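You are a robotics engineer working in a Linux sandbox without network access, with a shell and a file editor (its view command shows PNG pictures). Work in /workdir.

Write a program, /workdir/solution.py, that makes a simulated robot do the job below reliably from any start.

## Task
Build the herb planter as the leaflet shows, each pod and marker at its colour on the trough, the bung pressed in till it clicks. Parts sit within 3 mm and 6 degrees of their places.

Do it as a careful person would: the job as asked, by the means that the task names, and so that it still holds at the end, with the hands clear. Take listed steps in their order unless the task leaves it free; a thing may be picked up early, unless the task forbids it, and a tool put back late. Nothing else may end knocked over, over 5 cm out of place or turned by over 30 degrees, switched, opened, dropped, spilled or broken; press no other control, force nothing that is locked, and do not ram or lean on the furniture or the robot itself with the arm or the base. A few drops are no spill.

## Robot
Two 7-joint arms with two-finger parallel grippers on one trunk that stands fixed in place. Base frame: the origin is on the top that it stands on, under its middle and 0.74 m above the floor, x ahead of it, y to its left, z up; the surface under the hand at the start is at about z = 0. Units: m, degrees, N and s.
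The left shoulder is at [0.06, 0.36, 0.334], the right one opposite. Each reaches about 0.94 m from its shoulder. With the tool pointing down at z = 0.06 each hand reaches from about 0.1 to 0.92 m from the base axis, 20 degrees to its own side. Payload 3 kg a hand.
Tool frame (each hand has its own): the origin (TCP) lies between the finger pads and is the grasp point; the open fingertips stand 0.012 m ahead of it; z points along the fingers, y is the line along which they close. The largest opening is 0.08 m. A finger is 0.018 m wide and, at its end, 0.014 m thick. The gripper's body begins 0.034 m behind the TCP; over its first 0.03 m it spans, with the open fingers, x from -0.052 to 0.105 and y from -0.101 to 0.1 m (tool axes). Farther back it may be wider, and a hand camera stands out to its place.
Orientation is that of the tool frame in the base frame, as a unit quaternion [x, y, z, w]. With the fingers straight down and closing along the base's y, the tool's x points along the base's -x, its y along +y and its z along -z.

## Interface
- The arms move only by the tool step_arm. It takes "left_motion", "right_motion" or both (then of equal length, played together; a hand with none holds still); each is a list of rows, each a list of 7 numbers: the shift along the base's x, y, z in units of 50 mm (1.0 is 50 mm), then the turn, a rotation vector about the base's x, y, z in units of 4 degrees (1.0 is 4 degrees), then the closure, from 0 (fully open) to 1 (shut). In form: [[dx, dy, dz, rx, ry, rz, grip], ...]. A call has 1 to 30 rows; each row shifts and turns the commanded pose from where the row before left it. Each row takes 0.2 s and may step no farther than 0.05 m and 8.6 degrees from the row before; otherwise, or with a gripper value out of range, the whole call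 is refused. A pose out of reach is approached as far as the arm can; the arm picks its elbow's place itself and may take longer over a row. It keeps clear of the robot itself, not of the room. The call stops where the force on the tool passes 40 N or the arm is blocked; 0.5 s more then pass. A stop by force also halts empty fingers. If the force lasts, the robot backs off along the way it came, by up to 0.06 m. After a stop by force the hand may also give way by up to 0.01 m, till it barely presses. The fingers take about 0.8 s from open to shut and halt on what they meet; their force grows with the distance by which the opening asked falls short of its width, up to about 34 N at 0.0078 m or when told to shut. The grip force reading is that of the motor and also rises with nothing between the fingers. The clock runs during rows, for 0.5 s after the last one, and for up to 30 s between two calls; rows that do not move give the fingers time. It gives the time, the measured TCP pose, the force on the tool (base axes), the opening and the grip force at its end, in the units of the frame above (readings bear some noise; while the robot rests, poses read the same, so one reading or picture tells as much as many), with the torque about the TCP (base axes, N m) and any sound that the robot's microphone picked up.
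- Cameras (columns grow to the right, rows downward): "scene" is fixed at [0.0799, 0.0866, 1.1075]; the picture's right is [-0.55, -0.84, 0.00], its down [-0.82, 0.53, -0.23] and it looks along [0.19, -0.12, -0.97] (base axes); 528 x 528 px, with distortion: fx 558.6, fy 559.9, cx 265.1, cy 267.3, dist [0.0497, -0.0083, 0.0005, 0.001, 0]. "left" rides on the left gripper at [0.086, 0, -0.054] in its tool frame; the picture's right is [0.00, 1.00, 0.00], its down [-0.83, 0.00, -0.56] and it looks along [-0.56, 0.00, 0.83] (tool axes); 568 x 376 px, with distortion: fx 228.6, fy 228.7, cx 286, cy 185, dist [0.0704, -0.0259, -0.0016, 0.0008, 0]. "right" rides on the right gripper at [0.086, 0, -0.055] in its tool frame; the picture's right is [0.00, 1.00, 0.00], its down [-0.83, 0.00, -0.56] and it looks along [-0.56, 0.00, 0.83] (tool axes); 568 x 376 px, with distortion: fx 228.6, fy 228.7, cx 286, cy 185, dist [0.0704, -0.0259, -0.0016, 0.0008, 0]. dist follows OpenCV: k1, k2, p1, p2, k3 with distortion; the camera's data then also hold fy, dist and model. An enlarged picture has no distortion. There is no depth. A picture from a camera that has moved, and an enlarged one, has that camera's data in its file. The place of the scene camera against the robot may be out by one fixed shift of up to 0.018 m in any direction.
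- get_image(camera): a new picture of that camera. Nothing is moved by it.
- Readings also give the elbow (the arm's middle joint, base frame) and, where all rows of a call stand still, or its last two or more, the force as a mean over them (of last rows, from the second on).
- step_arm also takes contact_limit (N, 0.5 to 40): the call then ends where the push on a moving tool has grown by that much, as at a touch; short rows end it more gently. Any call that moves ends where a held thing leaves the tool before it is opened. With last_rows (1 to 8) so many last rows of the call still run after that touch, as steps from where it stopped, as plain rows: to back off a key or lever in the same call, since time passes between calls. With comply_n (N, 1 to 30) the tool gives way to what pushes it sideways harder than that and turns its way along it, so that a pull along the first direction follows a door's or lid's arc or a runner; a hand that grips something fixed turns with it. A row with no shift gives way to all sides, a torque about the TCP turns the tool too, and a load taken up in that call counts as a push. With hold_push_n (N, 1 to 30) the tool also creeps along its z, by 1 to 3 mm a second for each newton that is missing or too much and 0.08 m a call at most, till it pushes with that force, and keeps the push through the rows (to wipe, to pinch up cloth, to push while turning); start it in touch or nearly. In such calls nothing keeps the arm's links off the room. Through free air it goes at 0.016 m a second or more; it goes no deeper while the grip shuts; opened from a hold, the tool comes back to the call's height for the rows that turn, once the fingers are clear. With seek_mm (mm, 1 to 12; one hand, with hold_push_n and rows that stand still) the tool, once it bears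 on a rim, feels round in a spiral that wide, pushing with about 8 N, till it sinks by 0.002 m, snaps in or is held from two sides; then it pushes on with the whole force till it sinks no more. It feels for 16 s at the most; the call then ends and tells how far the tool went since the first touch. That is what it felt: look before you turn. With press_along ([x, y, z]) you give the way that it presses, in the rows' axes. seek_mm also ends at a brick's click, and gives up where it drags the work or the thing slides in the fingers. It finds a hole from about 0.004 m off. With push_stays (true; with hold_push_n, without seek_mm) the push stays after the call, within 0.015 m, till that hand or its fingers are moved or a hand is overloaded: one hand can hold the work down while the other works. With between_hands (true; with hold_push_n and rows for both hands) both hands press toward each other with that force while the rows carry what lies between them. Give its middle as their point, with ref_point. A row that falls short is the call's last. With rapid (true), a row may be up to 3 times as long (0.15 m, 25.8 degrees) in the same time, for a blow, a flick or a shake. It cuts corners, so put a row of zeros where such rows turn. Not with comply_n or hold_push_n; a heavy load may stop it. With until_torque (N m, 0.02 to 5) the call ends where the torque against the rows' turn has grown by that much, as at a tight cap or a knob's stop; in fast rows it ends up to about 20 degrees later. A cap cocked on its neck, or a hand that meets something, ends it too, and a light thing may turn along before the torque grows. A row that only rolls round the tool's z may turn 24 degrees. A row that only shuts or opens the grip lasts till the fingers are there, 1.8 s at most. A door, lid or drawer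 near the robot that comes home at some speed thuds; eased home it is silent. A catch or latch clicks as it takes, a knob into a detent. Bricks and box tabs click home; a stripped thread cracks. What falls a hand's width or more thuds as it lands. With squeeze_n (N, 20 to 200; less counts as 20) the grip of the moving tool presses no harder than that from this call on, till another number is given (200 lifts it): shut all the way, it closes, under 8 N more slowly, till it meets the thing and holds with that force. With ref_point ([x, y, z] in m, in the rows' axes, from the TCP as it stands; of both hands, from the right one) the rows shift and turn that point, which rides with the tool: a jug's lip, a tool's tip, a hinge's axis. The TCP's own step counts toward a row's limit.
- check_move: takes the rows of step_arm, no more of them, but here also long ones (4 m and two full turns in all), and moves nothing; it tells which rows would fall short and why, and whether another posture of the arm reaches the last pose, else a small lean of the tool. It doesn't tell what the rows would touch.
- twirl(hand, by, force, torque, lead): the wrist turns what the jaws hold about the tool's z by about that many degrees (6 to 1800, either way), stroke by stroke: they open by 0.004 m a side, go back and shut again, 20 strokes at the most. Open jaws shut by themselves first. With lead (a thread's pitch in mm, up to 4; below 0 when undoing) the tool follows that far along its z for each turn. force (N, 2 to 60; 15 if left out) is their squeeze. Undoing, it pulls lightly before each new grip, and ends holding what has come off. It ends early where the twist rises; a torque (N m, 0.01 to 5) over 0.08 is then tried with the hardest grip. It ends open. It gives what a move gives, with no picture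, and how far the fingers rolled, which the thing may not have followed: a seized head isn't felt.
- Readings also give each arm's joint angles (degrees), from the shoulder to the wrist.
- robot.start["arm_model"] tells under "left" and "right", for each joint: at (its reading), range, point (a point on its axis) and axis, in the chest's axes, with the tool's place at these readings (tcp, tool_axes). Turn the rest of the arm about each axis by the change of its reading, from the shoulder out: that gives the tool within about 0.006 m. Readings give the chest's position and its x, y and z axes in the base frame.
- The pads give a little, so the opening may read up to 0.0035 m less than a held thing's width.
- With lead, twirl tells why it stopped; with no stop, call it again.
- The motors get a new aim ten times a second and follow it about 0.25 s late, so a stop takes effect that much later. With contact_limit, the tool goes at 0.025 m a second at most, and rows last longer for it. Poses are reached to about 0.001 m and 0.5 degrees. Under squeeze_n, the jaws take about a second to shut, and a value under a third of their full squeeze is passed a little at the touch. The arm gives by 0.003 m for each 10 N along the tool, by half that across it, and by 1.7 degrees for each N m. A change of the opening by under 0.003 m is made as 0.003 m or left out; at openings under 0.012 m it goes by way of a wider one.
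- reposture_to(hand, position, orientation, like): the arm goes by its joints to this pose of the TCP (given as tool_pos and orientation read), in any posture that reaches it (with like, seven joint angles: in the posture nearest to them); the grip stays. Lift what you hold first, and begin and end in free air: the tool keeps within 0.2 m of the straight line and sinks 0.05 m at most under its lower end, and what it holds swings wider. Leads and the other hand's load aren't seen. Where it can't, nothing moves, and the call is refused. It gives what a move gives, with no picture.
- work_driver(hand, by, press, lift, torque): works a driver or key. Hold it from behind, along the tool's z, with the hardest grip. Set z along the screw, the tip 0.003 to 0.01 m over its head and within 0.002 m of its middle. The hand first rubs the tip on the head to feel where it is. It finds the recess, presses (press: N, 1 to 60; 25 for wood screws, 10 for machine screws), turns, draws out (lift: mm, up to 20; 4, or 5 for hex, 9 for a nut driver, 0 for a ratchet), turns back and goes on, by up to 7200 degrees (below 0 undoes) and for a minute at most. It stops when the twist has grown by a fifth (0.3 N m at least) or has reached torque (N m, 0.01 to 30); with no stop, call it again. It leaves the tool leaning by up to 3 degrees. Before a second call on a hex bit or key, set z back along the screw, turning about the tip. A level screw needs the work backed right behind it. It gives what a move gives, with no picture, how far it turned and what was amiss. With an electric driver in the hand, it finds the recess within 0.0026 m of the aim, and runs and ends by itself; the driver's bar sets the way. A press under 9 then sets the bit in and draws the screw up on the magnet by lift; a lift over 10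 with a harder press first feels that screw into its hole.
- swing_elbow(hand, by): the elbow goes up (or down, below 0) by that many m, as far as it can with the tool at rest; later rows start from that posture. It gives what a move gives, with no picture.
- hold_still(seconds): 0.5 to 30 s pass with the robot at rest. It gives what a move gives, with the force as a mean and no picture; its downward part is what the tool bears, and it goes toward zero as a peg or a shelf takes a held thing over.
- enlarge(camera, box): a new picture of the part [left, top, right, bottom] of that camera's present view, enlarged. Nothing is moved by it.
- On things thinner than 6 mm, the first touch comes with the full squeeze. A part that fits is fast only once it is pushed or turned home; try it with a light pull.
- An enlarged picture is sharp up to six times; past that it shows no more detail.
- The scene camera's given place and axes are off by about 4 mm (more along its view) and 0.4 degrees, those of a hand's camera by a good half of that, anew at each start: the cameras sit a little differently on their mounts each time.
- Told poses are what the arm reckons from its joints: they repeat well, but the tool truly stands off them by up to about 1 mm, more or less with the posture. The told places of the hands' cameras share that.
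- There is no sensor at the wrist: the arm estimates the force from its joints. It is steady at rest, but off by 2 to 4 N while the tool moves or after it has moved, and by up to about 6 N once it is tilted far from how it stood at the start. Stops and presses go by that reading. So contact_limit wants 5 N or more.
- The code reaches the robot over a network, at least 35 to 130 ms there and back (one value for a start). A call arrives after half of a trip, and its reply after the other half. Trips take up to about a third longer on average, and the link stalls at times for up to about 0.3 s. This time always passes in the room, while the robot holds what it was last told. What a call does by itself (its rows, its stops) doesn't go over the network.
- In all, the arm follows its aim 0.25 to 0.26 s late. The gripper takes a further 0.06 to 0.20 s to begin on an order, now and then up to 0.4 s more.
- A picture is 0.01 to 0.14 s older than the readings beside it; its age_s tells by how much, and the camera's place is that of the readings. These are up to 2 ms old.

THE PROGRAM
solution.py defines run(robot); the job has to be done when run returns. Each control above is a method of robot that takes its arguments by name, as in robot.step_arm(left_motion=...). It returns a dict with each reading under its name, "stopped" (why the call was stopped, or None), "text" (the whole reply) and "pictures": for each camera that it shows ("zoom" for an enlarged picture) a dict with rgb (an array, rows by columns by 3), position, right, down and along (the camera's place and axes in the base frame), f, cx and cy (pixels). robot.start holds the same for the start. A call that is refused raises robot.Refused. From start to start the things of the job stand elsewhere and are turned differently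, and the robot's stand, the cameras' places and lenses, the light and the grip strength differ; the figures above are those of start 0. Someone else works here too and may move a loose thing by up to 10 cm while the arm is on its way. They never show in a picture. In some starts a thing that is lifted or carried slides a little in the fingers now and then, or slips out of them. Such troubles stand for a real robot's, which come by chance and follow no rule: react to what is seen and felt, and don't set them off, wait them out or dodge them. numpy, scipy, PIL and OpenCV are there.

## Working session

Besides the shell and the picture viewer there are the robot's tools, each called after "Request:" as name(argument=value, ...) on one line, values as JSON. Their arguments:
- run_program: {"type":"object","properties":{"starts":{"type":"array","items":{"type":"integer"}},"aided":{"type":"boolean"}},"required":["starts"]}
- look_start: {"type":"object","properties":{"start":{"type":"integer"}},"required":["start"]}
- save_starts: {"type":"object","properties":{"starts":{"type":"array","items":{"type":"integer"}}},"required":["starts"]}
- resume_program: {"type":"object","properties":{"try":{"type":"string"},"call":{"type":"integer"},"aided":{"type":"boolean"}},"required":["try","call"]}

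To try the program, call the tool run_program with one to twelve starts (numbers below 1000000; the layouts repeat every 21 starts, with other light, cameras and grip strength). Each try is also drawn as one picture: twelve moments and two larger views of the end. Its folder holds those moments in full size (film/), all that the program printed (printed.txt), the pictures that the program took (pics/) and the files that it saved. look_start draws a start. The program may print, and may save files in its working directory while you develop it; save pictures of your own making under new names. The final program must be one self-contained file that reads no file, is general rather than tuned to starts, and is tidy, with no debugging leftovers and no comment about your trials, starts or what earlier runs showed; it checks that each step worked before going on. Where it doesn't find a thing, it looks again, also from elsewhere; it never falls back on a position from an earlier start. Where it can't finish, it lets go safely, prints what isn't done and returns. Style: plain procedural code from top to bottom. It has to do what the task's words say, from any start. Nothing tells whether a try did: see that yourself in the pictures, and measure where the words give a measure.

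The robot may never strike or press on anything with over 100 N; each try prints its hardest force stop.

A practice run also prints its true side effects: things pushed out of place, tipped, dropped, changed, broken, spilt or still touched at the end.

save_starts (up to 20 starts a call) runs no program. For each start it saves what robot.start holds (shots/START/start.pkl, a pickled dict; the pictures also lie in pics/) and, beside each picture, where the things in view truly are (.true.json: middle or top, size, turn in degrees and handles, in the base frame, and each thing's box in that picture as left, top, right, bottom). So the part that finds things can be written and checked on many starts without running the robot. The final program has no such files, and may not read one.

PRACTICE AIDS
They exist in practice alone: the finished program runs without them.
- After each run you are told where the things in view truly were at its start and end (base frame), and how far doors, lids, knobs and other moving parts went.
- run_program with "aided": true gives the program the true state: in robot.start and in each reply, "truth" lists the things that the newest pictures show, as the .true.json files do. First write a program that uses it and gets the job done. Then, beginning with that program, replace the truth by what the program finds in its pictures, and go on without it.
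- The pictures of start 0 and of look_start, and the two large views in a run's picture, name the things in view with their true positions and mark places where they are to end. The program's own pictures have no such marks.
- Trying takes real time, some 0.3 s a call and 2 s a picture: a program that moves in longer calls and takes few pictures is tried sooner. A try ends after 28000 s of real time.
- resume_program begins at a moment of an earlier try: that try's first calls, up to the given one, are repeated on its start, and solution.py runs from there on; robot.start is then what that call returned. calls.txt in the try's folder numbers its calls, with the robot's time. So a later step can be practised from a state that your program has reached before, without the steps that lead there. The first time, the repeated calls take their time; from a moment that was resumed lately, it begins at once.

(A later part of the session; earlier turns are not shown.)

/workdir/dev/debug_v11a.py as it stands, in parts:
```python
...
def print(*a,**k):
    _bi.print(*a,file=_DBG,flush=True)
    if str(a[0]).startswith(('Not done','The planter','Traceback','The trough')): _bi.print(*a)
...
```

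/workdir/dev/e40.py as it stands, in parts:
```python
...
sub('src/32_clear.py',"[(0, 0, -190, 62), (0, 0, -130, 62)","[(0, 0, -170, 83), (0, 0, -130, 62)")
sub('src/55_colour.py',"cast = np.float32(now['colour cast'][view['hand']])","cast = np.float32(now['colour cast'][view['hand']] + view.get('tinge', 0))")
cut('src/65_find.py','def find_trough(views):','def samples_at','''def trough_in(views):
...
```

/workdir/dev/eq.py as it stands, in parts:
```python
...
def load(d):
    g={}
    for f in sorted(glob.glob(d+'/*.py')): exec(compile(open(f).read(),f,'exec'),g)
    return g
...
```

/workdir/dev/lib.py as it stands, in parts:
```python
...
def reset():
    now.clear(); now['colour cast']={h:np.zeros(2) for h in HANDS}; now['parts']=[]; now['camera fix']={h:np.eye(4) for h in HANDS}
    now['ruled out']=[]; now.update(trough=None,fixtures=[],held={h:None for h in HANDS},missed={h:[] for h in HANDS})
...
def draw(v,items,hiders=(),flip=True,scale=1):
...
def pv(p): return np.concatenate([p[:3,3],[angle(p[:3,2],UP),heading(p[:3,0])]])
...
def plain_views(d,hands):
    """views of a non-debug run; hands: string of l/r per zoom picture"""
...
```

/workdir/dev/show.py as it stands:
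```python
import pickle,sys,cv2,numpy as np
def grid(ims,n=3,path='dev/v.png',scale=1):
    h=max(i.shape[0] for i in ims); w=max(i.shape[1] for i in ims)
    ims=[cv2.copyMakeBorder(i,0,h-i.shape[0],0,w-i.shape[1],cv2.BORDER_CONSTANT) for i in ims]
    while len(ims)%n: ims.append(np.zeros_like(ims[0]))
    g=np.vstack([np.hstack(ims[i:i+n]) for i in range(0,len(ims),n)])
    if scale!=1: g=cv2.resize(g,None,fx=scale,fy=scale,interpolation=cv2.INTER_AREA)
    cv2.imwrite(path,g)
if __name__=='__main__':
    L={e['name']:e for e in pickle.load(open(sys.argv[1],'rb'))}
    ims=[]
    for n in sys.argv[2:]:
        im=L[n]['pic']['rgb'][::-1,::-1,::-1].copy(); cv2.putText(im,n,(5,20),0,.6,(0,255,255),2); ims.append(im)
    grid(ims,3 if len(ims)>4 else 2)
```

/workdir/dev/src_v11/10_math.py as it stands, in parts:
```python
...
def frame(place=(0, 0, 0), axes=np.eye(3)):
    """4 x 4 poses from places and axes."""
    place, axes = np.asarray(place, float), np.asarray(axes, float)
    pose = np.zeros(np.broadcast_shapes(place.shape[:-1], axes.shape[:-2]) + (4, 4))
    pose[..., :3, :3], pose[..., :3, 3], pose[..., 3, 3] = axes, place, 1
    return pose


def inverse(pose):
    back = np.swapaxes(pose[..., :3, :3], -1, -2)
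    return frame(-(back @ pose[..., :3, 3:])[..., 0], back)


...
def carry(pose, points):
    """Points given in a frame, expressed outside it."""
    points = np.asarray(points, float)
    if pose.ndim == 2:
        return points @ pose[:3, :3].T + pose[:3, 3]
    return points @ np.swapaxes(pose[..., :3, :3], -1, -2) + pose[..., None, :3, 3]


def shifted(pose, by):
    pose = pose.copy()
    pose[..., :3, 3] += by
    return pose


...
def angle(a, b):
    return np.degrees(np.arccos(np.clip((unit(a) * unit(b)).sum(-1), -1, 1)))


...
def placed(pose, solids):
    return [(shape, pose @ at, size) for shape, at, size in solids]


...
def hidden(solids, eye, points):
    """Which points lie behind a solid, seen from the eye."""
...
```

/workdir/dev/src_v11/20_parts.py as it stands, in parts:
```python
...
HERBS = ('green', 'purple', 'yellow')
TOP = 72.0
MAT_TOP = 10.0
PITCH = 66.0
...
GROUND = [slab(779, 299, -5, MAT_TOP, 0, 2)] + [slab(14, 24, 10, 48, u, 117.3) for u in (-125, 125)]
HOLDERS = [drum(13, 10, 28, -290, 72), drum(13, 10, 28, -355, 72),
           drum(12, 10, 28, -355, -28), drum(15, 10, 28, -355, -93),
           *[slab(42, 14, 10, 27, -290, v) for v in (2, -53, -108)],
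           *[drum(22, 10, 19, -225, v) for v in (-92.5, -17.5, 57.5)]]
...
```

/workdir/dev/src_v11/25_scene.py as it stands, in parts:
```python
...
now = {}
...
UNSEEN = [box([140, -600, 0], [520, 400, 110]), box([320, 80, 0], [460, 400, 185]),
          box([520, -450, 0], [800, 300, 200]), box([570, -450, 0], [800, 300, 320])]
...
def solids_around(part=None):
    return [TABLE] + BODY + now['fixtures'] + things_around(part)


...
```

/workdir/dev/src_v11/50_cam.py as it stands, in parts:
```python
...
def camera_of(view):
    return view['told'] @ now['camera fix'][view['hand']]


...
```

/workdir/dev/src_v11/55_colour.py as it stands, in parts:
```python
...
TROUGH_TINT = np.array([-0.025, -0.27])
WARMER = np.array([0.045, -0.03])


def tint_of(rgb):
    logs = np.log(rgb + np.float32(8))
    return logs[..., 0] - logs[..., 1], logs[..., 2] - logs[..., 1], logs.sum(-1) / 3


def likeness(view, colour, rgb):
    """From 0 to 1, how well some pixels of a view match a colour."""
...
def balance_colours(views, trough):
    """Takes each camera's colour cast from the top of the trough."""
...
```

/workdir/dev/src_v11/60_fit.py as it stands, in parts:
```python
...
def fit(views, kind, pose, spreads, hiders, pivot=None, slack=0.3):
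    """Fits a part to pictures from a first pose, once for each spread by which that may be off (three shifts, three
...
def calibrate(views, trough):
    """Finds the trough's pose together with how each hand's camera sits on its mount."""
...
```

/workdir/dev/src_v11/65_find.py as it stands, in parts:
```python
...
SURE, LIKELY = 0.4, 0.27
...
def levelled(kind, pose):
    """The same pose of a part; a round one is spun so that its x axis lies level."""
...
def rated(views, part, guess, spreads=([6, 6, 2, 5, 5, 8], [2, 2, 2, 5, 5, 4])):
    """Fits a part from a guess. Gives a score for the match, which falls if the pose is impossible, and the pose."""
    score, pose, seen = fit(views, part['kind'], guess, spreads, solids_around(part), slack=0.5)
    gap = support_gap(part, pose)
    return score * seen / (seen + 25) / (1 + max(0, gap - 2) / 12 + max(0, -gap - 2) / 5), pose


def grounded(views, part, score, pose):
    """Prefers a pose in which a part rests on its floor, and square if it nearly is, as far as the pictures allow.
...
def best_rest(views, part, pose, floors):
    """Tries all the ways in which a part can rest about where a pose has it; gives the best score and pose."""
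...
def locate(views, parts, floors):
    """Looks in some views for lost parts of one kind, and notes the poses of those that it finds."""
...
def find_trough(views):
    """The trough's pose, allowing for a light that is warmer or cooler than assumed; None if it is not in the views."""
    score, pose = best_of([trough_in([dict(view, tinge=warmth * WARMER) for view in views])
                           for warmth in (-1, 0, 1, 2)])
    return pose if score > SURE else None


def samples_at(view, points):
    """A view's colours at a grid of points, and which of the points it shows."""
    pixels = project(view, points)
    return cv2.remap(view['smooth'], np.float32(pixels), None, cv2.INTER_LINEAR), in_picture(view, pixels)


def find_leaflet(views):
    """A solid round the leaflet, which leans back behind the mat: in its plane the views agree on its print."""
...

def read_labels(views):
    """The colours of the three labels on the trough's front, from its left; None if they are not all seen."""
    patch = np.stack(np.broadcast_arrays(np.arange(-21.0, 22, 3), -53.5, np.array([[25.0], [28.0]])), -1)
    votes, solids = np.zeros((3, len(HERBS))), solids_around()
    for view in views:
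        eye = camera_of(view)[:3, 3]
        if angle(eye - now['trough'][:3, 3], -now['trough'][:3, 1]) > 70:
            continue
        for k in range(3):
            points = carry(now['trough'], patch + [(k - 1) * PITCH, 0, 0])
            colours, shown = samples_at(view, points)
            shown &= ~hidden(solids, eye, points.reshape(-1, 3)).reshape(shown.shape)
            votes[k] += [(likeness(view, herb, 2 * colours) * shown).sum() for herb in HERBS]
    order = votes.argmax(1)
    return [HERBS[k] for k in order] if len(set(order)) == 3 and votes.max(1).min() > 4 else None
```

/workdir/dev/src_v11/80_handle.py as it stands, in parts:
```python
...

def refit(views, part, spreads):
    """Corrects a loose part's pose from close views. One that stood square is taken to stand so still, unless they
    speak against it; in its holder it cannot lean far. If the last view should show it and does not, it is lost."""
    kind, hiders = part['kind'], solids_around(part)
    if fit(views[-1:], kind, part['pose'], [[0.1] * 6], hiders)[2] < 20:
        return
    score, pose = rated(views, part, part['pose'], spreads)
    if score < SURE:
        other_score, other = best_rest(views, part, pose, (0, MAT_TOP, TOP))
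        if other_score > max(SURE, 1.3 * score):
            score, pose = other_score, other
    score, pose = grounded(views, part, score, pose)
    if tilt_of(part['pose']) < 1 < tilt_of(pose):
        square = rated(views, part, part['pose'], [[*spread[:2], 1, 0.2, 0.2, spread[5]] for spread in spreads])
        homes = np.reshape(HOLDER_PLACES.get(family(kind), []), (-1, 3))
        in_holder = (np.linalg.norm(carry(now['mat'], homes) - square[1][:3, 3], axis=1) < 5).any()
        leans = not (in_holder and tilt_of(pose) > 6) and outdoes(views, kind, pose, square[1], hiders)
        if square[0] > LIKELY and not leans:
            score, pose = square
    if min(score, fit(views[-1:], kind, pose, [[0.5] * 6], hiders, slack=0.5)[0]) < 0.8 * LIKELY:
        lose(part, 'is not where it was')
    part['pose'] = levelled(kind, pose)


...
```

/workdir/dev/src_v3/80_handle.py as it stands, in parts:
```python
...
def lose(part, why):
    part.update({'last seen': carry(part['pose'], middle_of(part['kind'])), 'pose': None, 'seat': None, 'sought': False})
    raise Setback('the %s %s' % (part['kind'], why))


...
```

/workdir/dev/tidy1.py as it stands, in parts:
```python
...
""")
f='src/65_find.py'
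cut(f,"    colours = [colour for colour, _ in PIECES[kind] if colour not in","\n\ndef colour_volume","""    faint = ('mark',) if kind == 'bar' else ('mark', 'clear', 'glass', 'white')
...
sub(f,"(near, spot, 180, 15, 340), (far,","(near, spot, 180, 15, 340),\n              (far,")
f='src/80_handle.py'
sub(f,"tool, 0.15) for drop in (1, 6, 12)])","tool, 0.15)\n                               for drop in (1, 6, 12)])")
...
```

```bash
cd /workdir; cat src/70_plan.py
```

```text
# ---------------------------------------------------------------- choosing how to hold a part

# For each kind: the point between the pads, the width there, how far ahead of the TCP it lies, and a cost.
GRIPS = {
    'plate': [((x, 0, 8), 23.2, 6, 0) for x in (-33, 33)],
    'basket': [((0, 0, 51), 52, 9.5, 0), ((0, 0, 35), 41, 4, 4), ((0, 0, 12), 36.5, 4, 12)],
    'pod': [((0, 0, 57), 34.6, 8.5, 0), ((0, 0, 48), 34.6, 4, 3), ((0, 0, 14), 30, 4, 12)],
    'dome': [((0, 0, 48), 16, 7, 0), ((0, 0, 22), 59, 4, 5)],
    'marker': [((0, 0, 36), 34, 3, 0), ((0, 0, 25), 34, 3, 8)],
    'bung': [((0, 0, 15), 27.5, 6, 0), ((0, 0, 4), 21.2, 8, 10)],
    'tube': [((0, 0, z), 19.6, 3, cost) for z, cost in ((74, 0), (42, 12), (12, 14))],
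    'float': [((0, 0, 93), 12.5, 5, 0), ((0, 0, 50), 5, 5, 14), ((0, 0, 11), 13, 5, 12)],
    'post': [((0, 0, z), 14, 4, cost) for z, cost in ((145, 0), (100, 1), (55, 12), (15, 14))],
    'bar': [((x, 0, 6.5), 32, 6, 0) for x in (-120, 120)],
}
ENDWISE_GRIPS = {'marker': [((0, 0, 23), 45.6, 11, 20)]}
SPARE_OPENING = 10.0
STEEPEST = 61.0
EASY, HARD = 12, 36
HEIGHTS = np.array([0, 6, 14, 25, 40, 55, 70, 85, 100, 120, 145, 175, 210.0])


def turns_of(kind):
    """The turns about its axis after which a part is the same as before."""
    return frame(axes=rot(2, np.arange(0, 360, 15) if is_round(kind) else [0]))


def own_gap(kind, tools, opening):
    """The room between the hand, at some poses in a part's frame, and that part. Fingers go into the plate's holes."""
    balls = PALM_BALLS if kind == 'plate' else np.vstack([PALM_BALLS, finger_balls(opening)])
    return ball_gap(solids_of(kind), tools, balls, 3)


@lru_cache(None)
def holds_of(kind):
    """The ways to hold a part: the tool's pose in the part's frame, the width and a cost."""
    holds = []
    tilts = {'plate': [0], 'bar': [0, -10, 10, -20, 20]}.get(kind, np.arange(-180, 180, 7.5))
    spins = [0] if is_round(kind) else [0, 180] if kind == 'bar' else [90, 270]
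    grips = [(grip, rot(2, spin)) for grip in GRIPS[family(kind)] for spin in spins]
    grips += [(grip, rot(0, roll)) for grip in ENDWISE_GRIPS.get(family(kind), []) for roll in (-90, 90)]
    for (point, width, depth, cost), across in grips:
        for tilt in tilts:
            for side, ahead in [(side, ahead) for side in (0, -5, 5) for ahead in {depth, (depth + 11) / 2, 11}]:
                axes = across @ rot(1, tilt) @ DOWN
                tool = frame(point - axes @ [side, 0, ahead], axes)
                blind = kind == 'bar' and point[0] * axes[0, 0] < 0
                if not blind and own_gap(kind, tool, width + 7) > 2:
                    holds.append({'tool': tool, 'width': width, 'leeway': max(0, 6 - ahead),
                                  'cost': cost + abs(side) / 2.5 + (ahead - depth) / 2})
    return holds


def tight_holds(part, grip):
    """For a round part that stands too near to something for the usual holds: the roomiest of many random ones."""
    kind, solids, chance = part['kind'], solids_around(part), np.random.default_rng(3)
    point, width, depth, _ = grip
    low, high = np.array([-360, -14, -180, -6, depth]), np.array([360, 14, 180, 6, 12])
    trials = chance.uniform(low, high, (40000, 5))
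    for scatter in (1, 0.6, 0.4, 0.2):
        spin, roll, tilt, side, ahead = trials.T[..., None]
        axes = (rot(2, spin) @ rot(0, roll) @ rot(1, tilt) @ DOWN)[:, 0]
        holds = frame(point - side * axes[:, :, 0] - ahead * axes[:, :, 2], axes)
        usable = lean_cost(part['pose'] @ holds) < np.inf
        trials, holds, tools = trials[usable], holds[usable], part['pose'] @ holds[usable]
        room = np.min([ball_gap(solids, tools, PALM_BALLS, 10) - 2.4, ball_gap(BODY, tools, HULL_BALLS) - 26,
                       3 * ball_gap(solids, tools, finger_balls(width + SPARE_OPENING), 4) - 2,
                       3 * own_gap(kind, holds, width + 8) - 2], 0)
        costs = np.abs(trials[:, 1]) / 5 + np.maximum(0, 6 - room)
        best = np.argsort(costs)[:300]
        changes = scatter * chance.normal(0, [6, 3, 5, 2, 1], (15, len(best), 5))
        trials = np.clip(trials[best] + changes, low, high).reshape(-1, 5)
    return [{'tool': holds[k], 'width': width, 'leeway': 0, 'cost': costs[k]} for k in best if room[k] > 0]


def lean_cost(tools):
    """Low for a hand that points down and closes level; infinite where it leans too far."""
    lean, slope = angle(tools[..., :3, 2], -UP), np.abs(90 - angle(tools[..., :3, 1], UP))
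    return np.where((lean < STEEPEST) & (slope < 27), lean / 10 + (lean / 35) ** 2 + slope / 4, np.inf)


def approaches(part, poses, hold, opening, costs, watch):
    """The free ways of the hand down to a part in one of these poses, with the points to watch in view. Each is a
    cost, the part's pose, and the tool's poses at the part and above it."""
    kind, solids = part['kind'], solids_around(part)
    balls = np.vstack([PALM_BALLS, finger_balls(opening)])
    wanted = np.where(balls[:, 2] < -33, 12, np.where(balls[:, 2] > 5, 1.5, 4.5))
    loaded = np.vstack([balls, load_balls(kind, inverse(hold['tool']))])
    costs = costs + lean_cost(poses @ hold['tool'])
    poses, costs = poses[costs < np.inf], costs[costs < np.inf]
    if not len(poses):
        return []
    tools, found = poses @ hold['tool'], []
    free = (ball_gap(solids, tools, balls, 3) > 0.4) & (ball_gap(BODY, tools, finger_balls(opening)) > 20)
    for pose, cost in zip(poses[free], costs[free]):
        tool = pose @ hold['tool']
        path = np.array([shifted(tool, height * unit(UP - tool[2, 1] * tool[:3, 1])) for height in HEIGHTS])
        gaps = distance(solids, carry(path, loaded[:, :3]), 45) - loaded[:, 3]
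        above = (gaps.min(1) > 17) & ((carry(path, loaded[:, :3])[..., 2] - loaded[:, 3]).min(1) > 94)
        above &= own_gap(kind, inverse(pose) @ path, opening) >= 3
        above &= HEIGHTS >= 40
        top = above.argmax()
        gaps = gaps[:top + 1, :len(balls)].min(0)
        if not above.any() or (gaps < wanted / 5).any() or own_gap(kind, inverse(pose) @ path, opening).min() < 0.2:
            continue
        eyes = (path[[3, top]] @ MOUNT['left'])[:, :3, 3]
        unseen = np.mean([hidden(solids, eye, carry(pose, watch)) for eye in eyes])
        cramped = np.maximum(0, 1 - gaps / wanted).max()
        found.append((cost + 10 * cramped ** 2 + 16 * unseen ** 2, pose, tool, path[top]))
    return found


def stance(hand, part, ways, near):
    """Of some ways down to a part, the one that an arm takes best from a posture; None if it can take none."""
    ways = [(cost + np.sum(miss_cost(hand, np.array([tool, top]))), pose, tool, top) for cost, pose, tool, top in ways]
    options = [(way, postures(hand, way[3], np.arange(-197.0, 108, 6))) for way in ways]
    options = [(way, joints) for way, found in options for joints in found[joint_room(found) > 6]]
    if not options:
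        return None
    joints = np.array([joints for _, joints in options])
    costs = [way[0] for way, _ in options] + posture_cost(hand, joints) + np.abs(joints - near).max(1) / 70
    order = np.argsort(costs)[:150]
    solids, best = solids_around(part), None
    for k in order[arm_gap(hand, joints[order], solids, REST) > 13][:16]:
        if best and costs[k] >= best['cost']:
            break
        _, pose, tool, top = options[k][0]
        track = follow(hand, joints[k], [shifted(top, (tool - top)[:3, 3] * share) for share in (1 / 3, 2 / 3, 1)])
        if track is not None and arm_gap(hand, track, solids, REST).min() > 10:
            cost = costs[k] + max(0, posture_cost(hand, track[-1]) - posture_cost(hand, joints[k]))
            cost += max(0, 35 - self_gap(hand, track, REST).min()) / 5
            if best is None or cost < best['cost']:
                best = {'cost': cost, 'pose': pose, 'tool': tool, 'top': top, 'joints': joints[k]}
    return best


def ways_to_take(part, hold):
    poses, watch = part['pose'] @ turns_of(part['kind']), surface_of(part['kind'])[::37]
    return approaches(part, poses, hold, hold['width'] + SPARE_OPENING, np.zeros(len(poses)), watch)


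def ways_to_put(part, hold, goal):
    """Where the fingers would be in the way at its seat, a part may be let go short of it."""
    opening, ways = hold['width'] + SPARE_OPENING, []
    shorts = [short for short in (0, 2.5, 6, 12) if short < depth_of(part['kind']) / 3] if goal['step'] else [0]
    for short in shorts:
        poses = shifted(goal['poses'], short * UP)
        found = approaches(part, poses, hold, opening, goal['costs'] + 1.5 * short, goal['watch'])
        ways += found
        if len(found) > len(goal['poses']) // 3:
            break
    return ways


def cheapest(plans):
    return min(filter(None, plans), key=lambda plan: plan['cost'], default=None)


def plan_move(part, goal, holds=None):
    """The best hand, hold and stance for taking a part so that it can be put at its goal; None if there is none."""
    starts = part['pose'] @ turns_of(part['kind'])
    holds = holds_of(part['kind']) if holds is None else holds
    bounds = [hold['cost'] + lean_cost(starts @ hold['tool']).min()
              + np.min(goal['costs'] + lean_cost(goal['poses'] @ hold['tool']), initial=np.inf) for hold in holds]
    plans = []
    for k in np.argsort(bounds):
        if bounds[k] == np.inf or len(plans) > 5 or (plans and bounds[k] + 7 > min(plan['cost'] for plan in plans)):
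            break
        takes = ways_to_take(part, holds[k])
        puts = takes and ways_to_put(part, holds[k], goal)
        for hand in HANDS if puts else []:
            taking = stance(hand, part, takes, joints_of(hand))
            putting = taking and stance(hand, part, puts, taking['joints'])
            if putting:
                cost = holds[k]['cost'] + taking['cost'] + putting['cost']
                plans.append(dict(taking, part=part, hand=hand, hold=holds[k], goal=goal, cost=cost))
    return cheapest(plans)


def seat_goal(part, step):
    """A part's seat on the trough as a goal. Flat parts keep the way they face, where they can, unless the seat is
    only a spare one."""
    kind, around = part['kind'], np.radians(np.arange(0, 360, 30))
    watch = np.stack([14 * np.cos(around), 14 * np.sin(around), np.full(12, depth_of(kind) + 2)], 1)
    any_way = is_round(kind) or step['spare']
    poses = seat_pose(step) @ frame(axes=rot(2, np.arange(0, 360, 15 if any_way else 180)))
    costs = 6.0 * (poses[:, :3, 0] @ part['pose'][:3, 0] < -0.5) * (not any_way) + EASY * step['spare']
    return {'step': step, 'poses': poses, 'costs': costs, 'watch': watch}


def room_at(part, points):
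    """How far some points are from all but the ground and a part."""
    return distance(BODY + now['fixtures'][1:] + things_around(part), points, 110)


def free_spots(part, count):
    """Places on the mat or the table, well away from other things, where a part can be set down."""
    spots = [(u, v, MAT_TOP) for u in range(-360, 341, 20) for v in range(-100, 121, 20)]
    spots = carry(now['mat'], spots + [(u, v, 0) for u in range(-200, 321, 20) for v in (-185, -205)])
    room = room_at(part, spots + 15 * UP)
    merit = room - np.linalg.norm(spots - part['pose'][:3, 3], axis=1) / 12 - np.maximum(0, 260 - spots[:, 0]) / 5
    merit[room < min(span_of(part['kind']) / 2 + 15, 100)] = -np.inf
    chosen = []
    while len(chosen) < count and merit.max() > -np.inf:
        chosen.append(spots[merit.argmax()])
        merit[np.linalg.norm(spots - chosen[-1], axis=1) < 70] = -np.inf
    return chosen


@lru_cache(None)
def handy_holds(kind, tilt):
    """A few holds by which a part that rests alone at a tilt can be taken and turned toward upright."""
    slant = tilt - min(tilt / 2, 45)
    holds = sorted(holds_of(kind), key=lambda hold: abs(angle(hold['tool'][:3, 2], -UP) - slant) / 3 + hold['cost'])
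    alone = {'kind': kind, 'pose': resting(kind, tilt, 0, [500, 1000, 0])}
    return list(islice((hold for hold in holds if ways_to_take(alone, hold)), 4))


def handiness(part, tilt, yaw, spot):
    """The cost of taking a part again after it has been left on a spot."""
    before, part['pose'] = part['pose'], resting(part['kind'], tilt, yaw, spot)
    ways = [way for hold in handy_holds(part['kind'], tilt) for way in ways_to_take(part, hold)]
    stances = [stance(hand, part, ways, FOLDED) for hand in HANDS]
    part['pose'] = before
    return min([chosen['cost'] for chosen in stances if chosen] + [60]) + tilt / 8


def spot_goal(part, tilt):
    """Free spots as a goal, with a part resting there at a tilt or, if it is squat, so near it that it settles."""
    kind, poses, costs = part['kind'], [], []
    offs = [0] if span_of(kind) > 70 else [0, -10, 10, 24] if tilt else [0, 10]
    options = []
    for spot in free_spots(part, 4):
        yaws = [yaw for yaw in range(0, 360, 30)
                if room_at(part, carry(resting(kind, tilt, yaw, spot), surface_of(kind, 11.0))).min() > 10]
        alike = is_round(kind) and tilt % 180 == 0 and handiness(part, tilt, 0, spot)
        options += [(alike or handiness(part, tilt, yaw, spot), yaw, spot) for yaw in yaws]
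    for cost, yaw, spot in sorted(options, key=lambda option: option[0])[:24]:
        for off in [off for off in offs if nearest_rest(kind, tilt + off) == tilt]:
            for spin in (90, 270) if is_round(kind) and tilt + off else (0,):
                poses.append(resting(kind, tilt + off, yaw, spot) @ frame(axes=rot(2, spin)))
                costs.append(cost + abs(off) / 4)
    return {'step': None, 'poses': np.reshape(poses, (-1, 4, 4)), 'costs': np.array(costs),
            'watch': middle_of(kind)[None]}


def resting_goals(part, tilt):
    """Where a part can be left for a while at a tilt. A marker stands only in a hole, such as those of the posts, and
    the bar may go back on its stands."""
    kind, stands = part['kind'], now['mat'] @ frame(HOLDER_PLACES['bar'][0], rot(2, np.array([0, 180])))
    if family(kind) == 'marker' and not tilt:
        return [seat_goal(part, {'kind': kind, 'place': place, 'spare': True}) for place in POST_PLACES]
    goals = [spot_goal(part, tilt)]
    if kind == 'bar' and not tilt and np.linalg.norm((part['pose'] - stands[0])[:3, 3]) > 30:
        goals.insert(0, {'step': None, 'poses': stands, 'costs': np.zeros(2), 'watch': middle_of(kind)[None]})
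    return goals


def plan_to_spot(part):
    """A move after which a part lies better: nearer to upright, or in a roomier place. The more often it has been
    shifted, the less another move is worth that leaves its tilt as it is."""
    kind, tilt_now = part['kind'], tilt_of(part['pose'])
    goals = [(tilt, goal) for tilt in RESTS[family(kind)] if tilt < tilt_now + 12 for goal in resting_goals(part, tilt)]
    plans = [(tilt, plan_move(part, goal)) for tilt, goal in goals]
    for grip in GRIPS[family(kind)] if is_round(kind) else []:
        if not any(plan for _, plan in plans):
            plans = [(tilt, plan_move(part, goal, tight_holds(part, grip))) for tilt, goal in goals[-1:]]
    plans = [(tilt, dict(plan, cost=plan['cost'] + 15 * part['shifts'] * (tilt > tilt_now - 12)))
             for tilt, plan in plans if plan]
    return min(plans, key=lambda entry: entry[1]['cost'] + entry[0] / 4)[1] if plans else None


def plan_to_clear(part, step):
    """A move that takes away the loose neighbour which keeps the hands from a part."""
    loose = [other for other in now['parts']
             if other is not part and other['pose'] is not None and other['seat'] is None]
    for other in sorted(loose, key=lambda other: np.linalg.norm((other['pose'] - part['pose'])[:2, 3]))[:4]:
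        pose, other['pose'] = other['pose'], None
        helps = plan_move(part, seat_goal(part, step)) or plan_to_spot(part)
        other['pose'] = pose
        plan = helps and plan_to_spot(other)
        if plan:
            return plan
    return None


def plan_step(step, parts):
    """The next move for a step: of one of these parts to its seat, or, where that is hard, one that prepares for it."""
    parts, best = sorted(parts, key=lambda part: -part['pose'][0, 3]), None
    for part in parts:
        if best is None or best['cost'] > EASY:
            best = cheapest([best, plan_move(part, seat_goal(part, step))])
    if best is None or best['cost'] > HARD:
        best = cheapest([best] + [plan_to_spot(part) for part in parts])
    return best or cheapest(plan_to_clear(part, step) for part in parts)
```

```bash
cd /workdir; cat /tmp/bash_jobs.1000/4bd09cd6b8ec/stdout; cat > dev/t184.py <<'E'
exec(open('/workdir/dev/lib.py').read())
reset(); now['fixtures']=UNSEEN
d='runs/074_start184'
V=plain_views(d,'llllllllrrrrrrrr')
t=find_trough(V[:2]); now['mat']=t; balance_colours(V,t); now['mat']=now['trough']=calibrate(V,t); balance_colours(V,now['trough'])
now['fixtures']=placed(now['mat'],GROUND+HOLDERS)+[find_leaflet(V)]
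print(pv(now['trough']),TOP)
W=plain_views(d,'-'*247+'r'*8)
part={'kind':'bung','pose':None,'bound for':None,'seat':None}; now['parts']=[part]
locate(W[:4],[part],(0,MAT_TOP)); print(pv(part['pose']))
s,p=grounded(W[4:6],part,*best_rest(W[4:6],part,part['pose'],(0,MAT_TOP))); print(s,pv(p)); part['pose']=levelled('bung',p)
for v in W[6:]:
    v['opening']=37.5
    print('eye',carry(inverse(now['trough']),camera_of(v)[:3,3]),'tool',pv(v['tool']), fit([v],'bung',part['pose'],[[.1]*6],solids_around(part))[::2])
pickle.dump((dict(now),W),open('dev/t184.pkl','wb'))
grid([draw(v,[('bung',part['pose']),('trough',now['trough'])]) for v in W[6:]],2)
E
export OMP_NUM_THREADS=1 OPENBLAS_NUM_THREADS=1; python3 dev/t184.py
```

```text
[ 348.21 -145.38    0.3     0.1   -93.51] 72.0
[ 249.72 -287.12   10.62    0.02  165.66]
0.4952820775219972 [ 251.37 -287.09   10.34    0.01    0.  ]
eye [147.72  -4.68 184.61] tool [ 250.18 -287.62  134.63  179.8    -2.81] (np.float64(0.17130400740276272), 92)
eye [149.5   -6.49 109.71] tool [ 248.26 -289.47   59.75  179.8    -2.79] (0, 0)
```

View /workdir/dev/v.png

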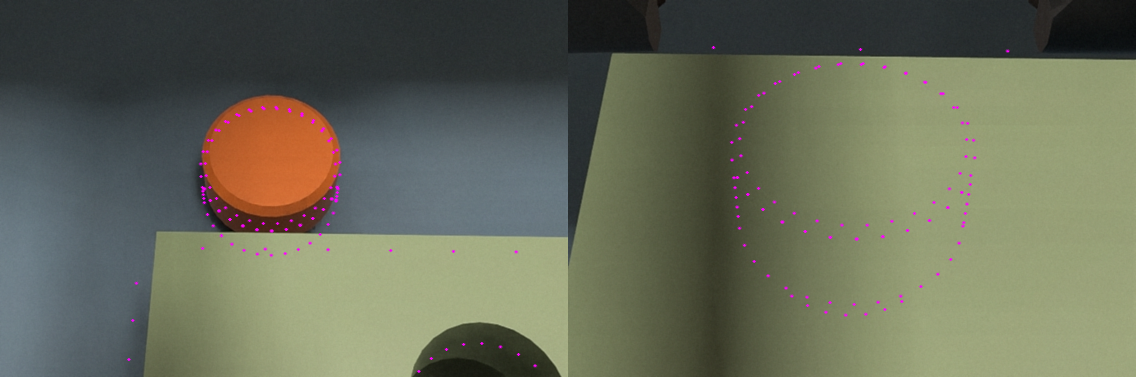

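```bash
cd /workdir; cat > dev/t184b.py <<'E'
exec(open('/workdir/dev/lib.py').read())
st,W=pickle.load(open('dev/t184.pkl','rb')); reset(); now.update(st); part=now['parts'][0]
W=plain_views('runs/074_start184','-'*253+'ll')
for v in W: v['opening']=37.5
refit(W[:1],part,[[6, 6, 2, 5, 5, 8], [2, 2, 1.5, 4, 4, 3]]); print(pv(part['pose']))
for v in W:
    print('eye',carry(inverse(now['trough']),camera_of(v)[:3,3]), fit([v],'bung',part['pose'],[[.1]*6],solids_around(part))[::2],fit([v],'bung',part['pose'],[[.1]*6],[])[::2])
grid([draw(v,[('bung',part['pose']),('trough',now['trough'])]) for v in W],2)
t=now['trough']
for dx in (0,.5,1,1.5,2):
    now['trough']=shifted(t,[dx,0,0]); print(dx,fit(W[1:],'bung',part['pose'],[[.1]*6],solids_around(part))[::2])
E
export OMP_NUM_THREADS=1 OPENBLAS_NUM_THREADS=1; python3 dev/t184b.py; grep -n -A12 "def miss_cost" src/*.py; cat /tmp/bash_jobs.1000/4bd09cd6b8ec/stdout
```

```text
[ 247.91 -289.01   11.21    0.03   86.58]
eye [150.05  -4.01 187.98] (np.float64(0.5116786869747351), 97) (np.float64(0.5116786869747351), 97)
eye [151.83  -5.81 113.08] (np.float64(0.10345200278692143), 20) (np.float64(0.030667764485992396), 107)
0 (np.float64(0.10345200278692143), 20)
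0.5 (np.float64(0.10345200278692143), 20)
1 (np.float64(0.09161159686257297), 23)
1.5 (np.float64(0.08825736161942653), 24)
2 (np.float64(0.08825736161942653), 24)
src/40_move.py:143:def miss_cost(hand, tools):
src/40_move.py-144-    """High for tool poses near those at which a hand has failed before."""
src/40_move.py-145-    marks = np.array([(0, 0, -150), (60, 0, 0)])
src/40_move.py-146-    aparts = [np.linalg.norm(carry(tools, marks) - carry(tool, marks), axis=-1).max(-1) for tool in now['missed'][hand]]
src/40_move.py-147-    return sum(30 * np.maximum(0, 1 - apart / 50) for apart in aparts)
src/40_move.py-148-
src/40_move.py-149-
src/40_move.py-150-def travel(hand, joints):
src/40_move.py-151-    """Goes to a posture through free air; the other arm makes way where it has to."""
src/40_move.py-152-    if np.abs(joints - joints_of(hand)).max() < 1:
src/40_move.py-153-        return True
src/40_move.py-154-    scene = scene_for(hand)
src/40_move.py-155-    in_the_way = self_gap(hand, joint_line(joints_of(hand), joints)[::2], scene['other'], scene['load']).min() < 90
152
152
```

View /workdir/dev/v.png

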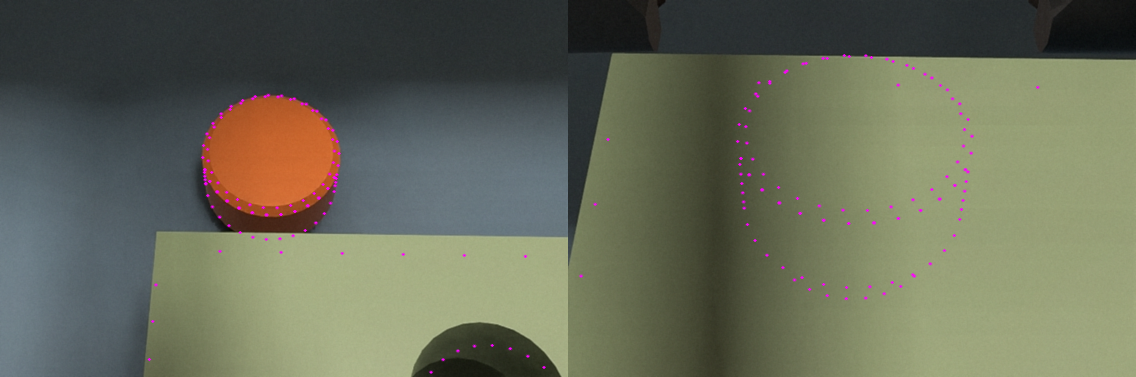

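```bash
cd /workdir; cat /tmp/bash_jobs.1000/4bd09cd6b8ec/stdout; cat > dev/lab_eval.py <<'E'
exec(open('/workdir/dev/lib.py').read())
D={}
for k in (0,1): D.update(pickle.load(open('dev/lab%d.pkl'%k,'rb')))
print(len(D))
rows=[];ims=[]
for d,e in sorted(D.items(),key=lambda x:int(x[0].split('start')[1])):
    reset(); now.update({'trough':e['trough'],'mat':e['trough'],'camera fix':e['fix'],'colour cast':e['cast']}); now['fixtures']=placed(now['mat'],GROUND+HOLDERS)
    V=plain_views(d,'llllllllrrrrrrrr')
    zs=np.arange(16,46.); prof=np.zeros((3,len(zs),3)); n=np.zeros((3,len(zs),1)); votes=np.zeros((3,3)); angs=[]
    for v in V:
        eye=camera_of(v)[:3,3]; a=angle(eye - now['trough'][:3, 3], -now['trough'][:3, 1])
        if a>70: continue
        angs.append(round(a))
        for k in range(3):
            g=np.stack(np.broadcast_arrays(np.arange(-21.0,22,3)+(k-1)*PITCH,-52.5,zs[:,None]),-1)
            c,s=samples_at(v,carry(now['trough'],g)); prof[k]+=(c*s[...,None]).sum(1); n[k,:,0]+=s.sum(1)
            g=np.stack(np.broadcast_arrays(np.arange(-21.0,22,3)+(k-1)*PITCH,-53.5,np.array([[25.],[28]])),-1)
            c,s=samples_at(v,carry(now['trough'],g)); votes[k]+=[(likeness(v,h,2*c)*s).sum() for h in HERBS]
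    prof/=n+1e-9; t=np.stack(tint_of(prof)[:2],-1); sp=np.linalg.norm(t-t.mean(0),axis=2).sum(0)
    w=np.maximum(0,sp-sp.max()/2); zc=(w*zs).sum()/w.sum()
    rows.append((d,zc,sp.max(),votes.max(1).min(),angs,prof,now['trough'][2,3]))
pickle.dump(rows,open('dev/lab_rows.pkl','wb'))
z=np.array([r[1] for r in rows]); print('centre z',np.percentile(z,[0,5,50,95,100]))
print('old min votes',np.sort([r[3] for r in rows])[:15])
print('spread',np.percentile([r[2] for r in rows],[0,5,50,100]))
print([ (r[0][5:],round(r[1],1),round(r[6],1),r[4]) for r in sorted(rows,key=lambda r:r[1])[:4]+sorted(rows,key=lambda r:r[1])[-4:]])
E
export OMP_NUM_THREADS=1 OPENBLAS_NUM_THREADS=1; python3 dev/lab_eval.py
```

```text
152
152
152
centre z [25.73 26.52 27.44 28.08 28.4 ]
old min votes [1.37 1.46 1.53 3.15 3.21 3.54 3.98 5.08 5.32 5.67 7.2  7.5  8.53 8.98 9.27]
spread [1.39 1.47 2.09 2.3 ]
[('072_start316', np.float64(25.7), np.float64(2.5), [65, 65]), ('060_start164', np.float64(26.0), np.float64(2.3), [64, 64]), ('062_start178', np.float64(26.1), np.float64(2.2), [64, 64]), ('062_start176', np.float64(26.1), np.float64(2.5), [65, 65]), ('032_start25', np.float64(28.1), np.float64(-1.1), [54, 54]), ('057_start141', np.float64(28.2), np.float64(-1.8), [54, 54]), ('043_start130', np.float64(28.2), np.float64(-1.3), [54, 54]), ('035_start56', np.float64(28.4), np.float64(-2.4), [54, 54])]
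```

```bash
cd /workdir; cat > dev/lab_eval2.py <<'E'
exec(open('/workdir/dev/lib.py').read())
rows=pickle.load(open('dev/lab_rows.pkl','rb')); zs=np.arange(16,46.)
from collections import Counter
for lo,hi in ((25,30),(22,27),(28,33)):
    T=[];C=Counter()
    for d,zc,sp,v,angs,prof,tz in rows:
        c=prof[:,(zs>=lo)&(zs<=hi)].mean(1); t=np.stack(tint_of(2*c)[:2],-1)
        g,p=t[:,0].argmin(),t[:,1].argmax(); y=3-g-p; C[(g,p,y)]+=1
        T.append((t-t.mean(0))[[g,p,y]])
    T=np.array(T); print(lo,hi,C)
    for k,h in enumerate(HERBS): print(h,'mean',T[:,k].mean(0),'min',T[:,k].min(0),'max',T[:,k].max(0))
E
python3 dev/lab_eval2.py; grep -n HERBS src/20_parts.py | head -2; cat src/00_head.py
```

```text
25 30 Counter({(np.int64(0), np.int64(1), np.int64(2)): 152})
green mean [-0.48 -0.21] min [-0.57 -0.27] max [-0.32 -0.14]
purple mean [0.28 0.78] min [0.16 0.5 ] max [0.36 0.93]
yellow mean [ 0.2  -0.56] min [ 0.16 -0.67] max [ 0.23 -0.36]
22 27 Counter({(np.int64(0), np.int64(1), np.int64(2)): 152})
green mean [-0.36 -0.15] min [-0.46 -0.2 ] max [-0.28 -0.11]
purple mean [0.19 0.58] min [0.13 0.44] max [0.27 0.76]
yellow mean [ 0.17 -0.43] min [ 0.13 -0.56] max [ 0.21 -0.32]
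28 33 Counter({(np.int64(0), np.int64(1), np.int64(2)): 152})
green mean [-0.34 -0.14] min [-0.44 -0.2 ] max [-0.2  -0.07]
purple mean [0.18 0.55] min [0.08 0.3 ] max [0.24 0.71]
yellow mean [ 0.16 -0.41] min [ 0.12 -0.53] max [ 0.2  -0.23]
3:HERBS = ('green', 'purple', 'yellow')
38:for herb in HERBS:
"""Builds the herb planter with two arms. Lengths are in mm and angles in degrees throughout."""
from functools import lru_cache
from itertools import islice

import cv2
import numpy as np
from scipy.spatial.transform import Rotation
```

```bash
cd /workdir; python3 - <<'E'
import re
p='src/65_find.py'; s=open(p).read()
i=s.index('def read_labels(views):')
s=s[:i]+'''def read_labels(views):
    """The colours of the three labels on the trough's front, from its left; None if they are not all seen. They often
    lie in shade, so they are told by how each differs from their mean."""
    patch = np.stack(np.broadcast_arrays(np.arange(-21.0, 22, 3), -52.5, np.array([[26.0], [29.0]])), -1)
    samples, solids = [[], [], []], solids_around()
    for view in views:
        eye = camera_of(view)[:3, 3]
        if angle(eye - now['trough'][:3, 3], -now['trough'][:3, 1]) > 70:
            continue
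        for k in range(3):
            points = carry(now['trough'], patch + [(k - 1) * PITCH, 0, 0])
            colours, shown = samples_at(view, points)
            samples[k].extend(colours[shown & ~hidden(solids, eye, points.reshape(-1, 3)).reshape(shown.shape)])
    if min(map(len, samples)) < 10:
        return None
    tints = np.array([tint_of(np.mean(some, 0))[:2] for some in samples])
    matches = (tints - tints.mean(0)) @ LABEL_TINTS.T
    order = matches.argmax(1)
    return [HERBS[k] for k in order] if len(set(order)) == 3 and matches.max(1).min() > 0.12 else None
'''
open(p,'w').write(s)
p='src/55_colour.py'; s=open(p).read()
s=s.replace('''WARMER = np.array([0.045, -0.03])
''','''WARMER = np.array([0.045, -0.03])

# The way in which each herb's label differs from the mean of the three, in log(red / green) and log(blue / green).
LABEL_TINTS = np.array([(-0.92, -0.4), (0.34, 0.94), (0.34, -0.94)])
''')
open(p,'w').write(s)

p='src/80_handle.py'; s=open(p).read()
old=s[s.index('def refit(views, part, spreads):'):s.index('    score, pose = rated(views, part, part[\'pose\'], spreads)')]
new='''def refit(views, part, spreads):
    """Corrects a loose part's pose from close views. One that stood square is taken to stand so still, unless they
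    speak against it; in its holder it cannot lean far. If they should show it and do not, it is lost; the last view
    alone decides that where more than a sliver of the part should show in it."""
    kind, hiders = part['kind'], solids_around(part)
    shown, whole = (fit(views[-1:], kind, part['pose'], [[0.1] * 6], solids)[2] for solids in (hiders, []))
    if shown < 20:
        return
'''
s=s.replace(old,new)
old='''    if min(score, fit(views[-1:], kind, pose, [[0.5] * 6], hiders, slack=0.5)[0]) < 0.8 * LIKELY:
        lose(part, 'is not where it was')
'''
new='''    if shown > whole / 3:
        score = min(score, fit(views[-1:], kind, pose, [[0.5] * 6], hiders, slack=0.5)[0])
    if score < 0.8 * LIKELY:
        now['missed'][views[-1]['hand']].append(views[-1]['tool'])
        lose(part, 'is not where it was')
'''
assert old in s
s=s.replace(old,new)
open(p,'w').write(s)
E
sed -n 1,140p src/40_move.py
```

```text
# ---------------------------------------------------------------- moving

def note(reply):
    if 'left_tool_pos' in reply:
        now['readings'] = reply
        now['seen tool'] = {}
        now['heard'] += str(reply.get('heard', ''))
    return reply


def reading(hand, name):
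    return np.array(now['readings'][hand + '_' + name], float)


def joints_of(hand):
    return reading(hand, 'joint angles')


def opening_of(hand):
    return 1000 * float(reading(hand, 'opening'))


def tool_of(hand):
    """The tool's pose; a picture taken since the last move tells it more finely than the readings."""
    if hand in now['seen tool']:
        return now['seen tool'][hand]
    return frame(1000 * reading(hand, 'tool_pos') + now['tool offset'][hand],
                 Rotation.from_quat(reading(hand, 'orientation')).as_matrix())


def aim_of(hand):
    """The commanded pose, round which the tool scatters by some tenths of a mm and up to half a degree."""
    return shifted(now['aim'][hand], now['tool offset'][hand])


def follow_slide(hand):
    """Reckons with a part that has slid down until the fingers have closed on a thinner piece of it."""
    part, tool = now['held'][hand], tool_of(hand)
    poses = shifted(np.tile(part['pose'], (60, 1, 1)), -np.arange(60.0)[:, None] * UP)
    pose = poses[np.argmax(own_gap(part['kind'], inverse(poses) @ tool, opening_of(hand) + 3.5) > 0)]
    in_hand = inverse(tool) @ pose
    part.update({'pose': pose, 'in hand': in_hand, 'gripped': in_hand, 'width': opening_of(hand)})
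    raise Setback('the %s has slid down in the fingers' % part['kind'])


def check_held(hand, stopped):
    """Makes sure by the opening that a hand still has its part, if any. What has fallen near the trough may have
    knocked the parts that stand out of it, so these have to be checked again."""
    part = now['held'][hand]
    if part is None:
        return
    narrowest = part['width'] - (2 if part['width'] < 16 else part['width'] / 2)
    if 'left the tool' in (stopped or '') or opening_of(hand) < narrowest:
        note(now['robot'].hold_still(seconds=1.5))
    part['pose'] = tool_of(hand) @ part['in hand']
    if opening_of(hand) >= narrowest:
        return
    if opening_of(hand) > 2:
        follow_slide(hand)
    now['held'][hand] = None
    if distance(placed(now['trough'], TROUGH_WALLS), box_of(part) * [1, 1, 0]).min() < 40:
        doubt(STANDING)
    lose(part, 'has slipped out of the fingers')


def play(hand, rows, **options):
    """Runs rows of shifts and turns and keeps track of the commanded pose; gives the reason for a stop."""
    rows = np.array(rows, float)
    rows[:, :3] = np.diff(rows[:, :3].cumsum(0).round(1), axis=0, prepend=0)
    for batch in np.split(rows, range(30, len(rows), 30)):
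        motion = [[*(row[:3] / 50).tolist(), *(row[3:] / 4).tolist(), now['closure'][hand]] for row in batch]
        stopped = note(now['robot'].step_arm(**{hand + '_motion': motion}, **options))['stopped']
        path = [now['aim'][hand]]
        for step in np.repeat(batch / 8, 8, axis=0):
            path.append(frame(path[-1][:3, 3] + step[:3], turn(step[3:]) @ path[-1][:3, :3]))
        reached = shifted(tool_of(hand), -now['tool offset'][hand])
        nearest = min(path, key=lambda pose: np.linalg.norm((pose - reached)[:3, 3]))
        gave_way = 'measured' in (stopped or '') or 'hold_push_n' in options
        astray = gave_way or np.linalg.norm((nearest - reached)[:3, 3]) > 2
        now['aim'][hand] = reached if astray else nearest if stopped else path[-1]
        check_held(hand, stopped)
        if stopped:
            return stopped
    return None


def rows_to(start, end, stride):
    step = np.concatenate([end[:3, 3] - start[:3, 3], turn_between(start, end)])
    count = int(np.ceil(max(1, np.linalg.norm(step[:3]) / stride, np.linalg.norm(step[3:]) / 5)))
    return [step / count] * count


def set_jaws(hand, opening, **options):
    now['closure'][hand] = float(np.clip(1 - opening / 80, 0, 1))
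    return play(hand, [np.zeros(6)] * (5 if opening else 7), **options)


def scene_for(hand, other=None):
    """What a moving arm has to reckon with."""
    part = now['held'][hand]
    load = None if part is None else load_balls(part['kind'], part['in hand'])
    balls = [PALM_BALLS, finger_balls(opening_of(hand))]
    return {'solids': solids_around(part) + FENCE + haunts(), 'load': load,
            'other': joints_of(OTHER[hand]) if other is None else other,
            'balls': np.vstack(balls + ([] if load is None else [load]))}


def glide(hand, tools):
    """Takes the tool through some poses by rows."""
    stops = [now['aim'][hand], *tools]
    play(hand, [row for start, end in zip(stops, stops[1:]) for row in rows_to(start, end, 30)] + [np.zeros(6)] * 2)


def reposture(hand, joints):
    """Asks the robot to go to a posture by its joints; tells whether it agreed to."""
    pose = tool_at(hand, joints)
    try:
        reply = note(now['robot'].reposture_to(hand=hand, position=(pose[:3, 3] / 1000).tolist(), like=joints.tolist(),
                                               orientation=Rotation.from_matrix(pose[:3, :3]).as_quat().tolist()))
    except now['robot'].Refused:
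        return False
    now['aim'][hand] = shifted(tool_of(hand), -now['tool offset'][hand]) if reply['stopped'] else pose
    check_held(hand, reply['stopped'])
    return True


def swing(hand, joints, splits=5):
    """Goes to a posture in legs short enough for the tool to stay near a straight line and for the robot to agree;
    the shortest go by rows. Tells whether the arm got there."""
    start = joints_of(hand)
    tools = tool_at(hand, joint_line(start, joints))
    places = tools[:, :3, 3]
    chord = places[0] + np.linspace(0, 1, len(places))[:, None] * (places[-1] - places[0])
    straight = np.linalg.norm(places - chord, axis=1).max() < 150 and places[:, 2].min() > places[[0, -1], 2].min() - 30
    if not (straight and reposture(hand, joints)):
        if splits and np.abs(joints - start).max() > 12:
            return swing(hand, (start + joints) / 2, splits - 1) and swing(hand, joints, splits - 1)
        glide(hand, tools[::-3][::-1])
    elbows = link_frames(hand, [joints, joints_of(hand)])[2][:, :3, 3]
    return np.linalg.norm(tool_of(hand)[:3, 3] - places[-1]) < 6 and np.linalg.norm(elbows[0] - elbows[1]) < 90
```

```bash
cd /workdir; cat > dev/t184c.py <<'E'
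exec(open('/workdir/dev/lib.py').read())
st,W=pickle.load(open('dev/t184.pkl','rb')); reset(); now.update(st); part=now['parts'][0]
W=plain_views('runs/074_start184','-'*253+'ll')
for v in W: v['opening']=37.5
refit(W[:1],part,[[6, 6, 2, 5, 5, 8], [2, 2, 1.5, 4, 4, 3]]); print(pv(part['pose']))
p0=part['pose']; t=now['trough']
for dx in (0,1,2,3,5):
    now['trough']=shifted(t,[dx,0,0]); part['pose']=p0
    try: refit(W,part,[[1.5, 1.5, 1.5, 3, 3, 2]]); print(dx,pv(part['pose']))
    except Setback as e: print(dx,e)
D={}
for k in (0,1): D.update(pickle.load(open('dev/lab%d.pkl'%k,'rb')))
from collections import Counter
C=Counter()
for d,e in D.items():
    reset(); now.update({'trough':e['trough'],'mat':e['trough'],'camera fix':e['fix'],'colour cast':e['cast']}); now['fixtures']=placed(now['mat'],GROUND+HOLDERS)
    V=plain_views(d,'llll')
    C[str(read_labels(V))]+=1
    now['trough']=now['trough']@frame([0,0,8]); C['off '+str(read_labels(V))]+=1
    now['trough']=now['trough']@frame([0,0,20]); C['blank '+str(read_labels(V))]+=1
print(C)
E
export OMP_NUM_THREADS=1 OPENBLAS_NUM_THREADS=1; python3 dev/t184c.py
```

```text
[ 247.91 -289.01   11.21    0.03   86.58]
0 [ 248.04 -289.04   11.53    0.03   82.92]
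1 [ 248.03 -289.04   11.49    0.03   84.28]
2 [ 248.03 -289.05   11.49    0.03   84.54]
3 [ 248.02 -289.05   11.48    0.03   84.14]
5 [ 248.02 -289.05   11.47    0.03   82.92]
Counter({"['green', 'purple', 'yellow']": 152, 'off None': 152, 'blank None': 152})
```

```bash
cd /workdir; for d in runs/0[5-7]*_start*; do f=$d/printed.txt; [ -f $f ] || continue; grep -h "^Setback\|^Not done\|could not" $f | sed 's/green \|purple \|yellow //; s/[0-9]\+ mm/N mm/' | sort | uniq -c | awk -v d=${d#runs/} '{print d, $0}'; done > /tmp/sb.txt; cut -d' ' -f2- /tmp/sb.txt | awk '{n=$1; $1=""; c[$0]+=n; r[$0]++} END{for(k in c) print c[k], r[k], k}' | sort -rn | cut -c1-150; echo; awk '$2>=3' /tmp/sb.txt | cut -c1-140; ls -d runs/0[5-7]*_start* | wc -l
```

```text
16 1  Setback: the bung is not where it was.
2 2  Setback: the dome is not where it was.
2 1  Setback: the dome has slipped out of the fingers.
1 1  The trough or its labels could not be made out.
1 1  Setback: the marker has slipped out of the fingers.
1 1  Setback: the left hand was held up on its way down.
1 1  Setback: the dome stuck N mm short of its seat.
1 1  Setback: the basket is not where it was.
1 1  Setback: the basket has turned in the fingers.
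1 1  Setback: the basket has to be taken another way.
1 1  Setback: the basket has slipped out of the fingers.
1 1  Setback: the bar has slipped out of the fingers.
1 1  Not done: tube, float, post, post, bar.
1 1  Not done: post, bar.
1 1  Not done: plate, basket, basket, basket, pod, purple pod, yellow pod, dome, dome, dome, green marker, purple marker, yellow marker, bung, tube, f
1 1  Not done: marker, purple marker, yellow marker, bung, tube, float, post, post, bar.
1 1  Not done: marker, bung, tube, float, post, post, bar.
1 1  Not done: dome, marker, purple marker, yellow marker, bung, tube, float, post, post, bar.
1 1  Not done: dome, dome, marker, purple marker, yellow marker, float, post, post, bar.
1 1  Not done: bung, tube, float, post, post, bar.
1 1  Not done: bar.

074_start184      16 Setback: the bung is not where it was.
84
```

```bash
cd /workdir; cat dev/build.sh; dev/build.sh dev/tail.py; python3 -c "import ast;ast.parse(open('solution.py').read())"
```

```text
#!/bin/bash
# usage: build.sh [extra files]  -> solution.py
cd /workdir
python3 - "$@" <<'P'
import glob,sys
s='\n\n'.join(open(f).read() for f in sorted(glob.glob('src/*.py')))
for f in sys.argv[1:]: s+=open(f).read()
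open('solution.py','w').write(s)
compile(s,'solution.py','exec'); print(len(s.splitlines()),'lines')
P
2537 lines
```

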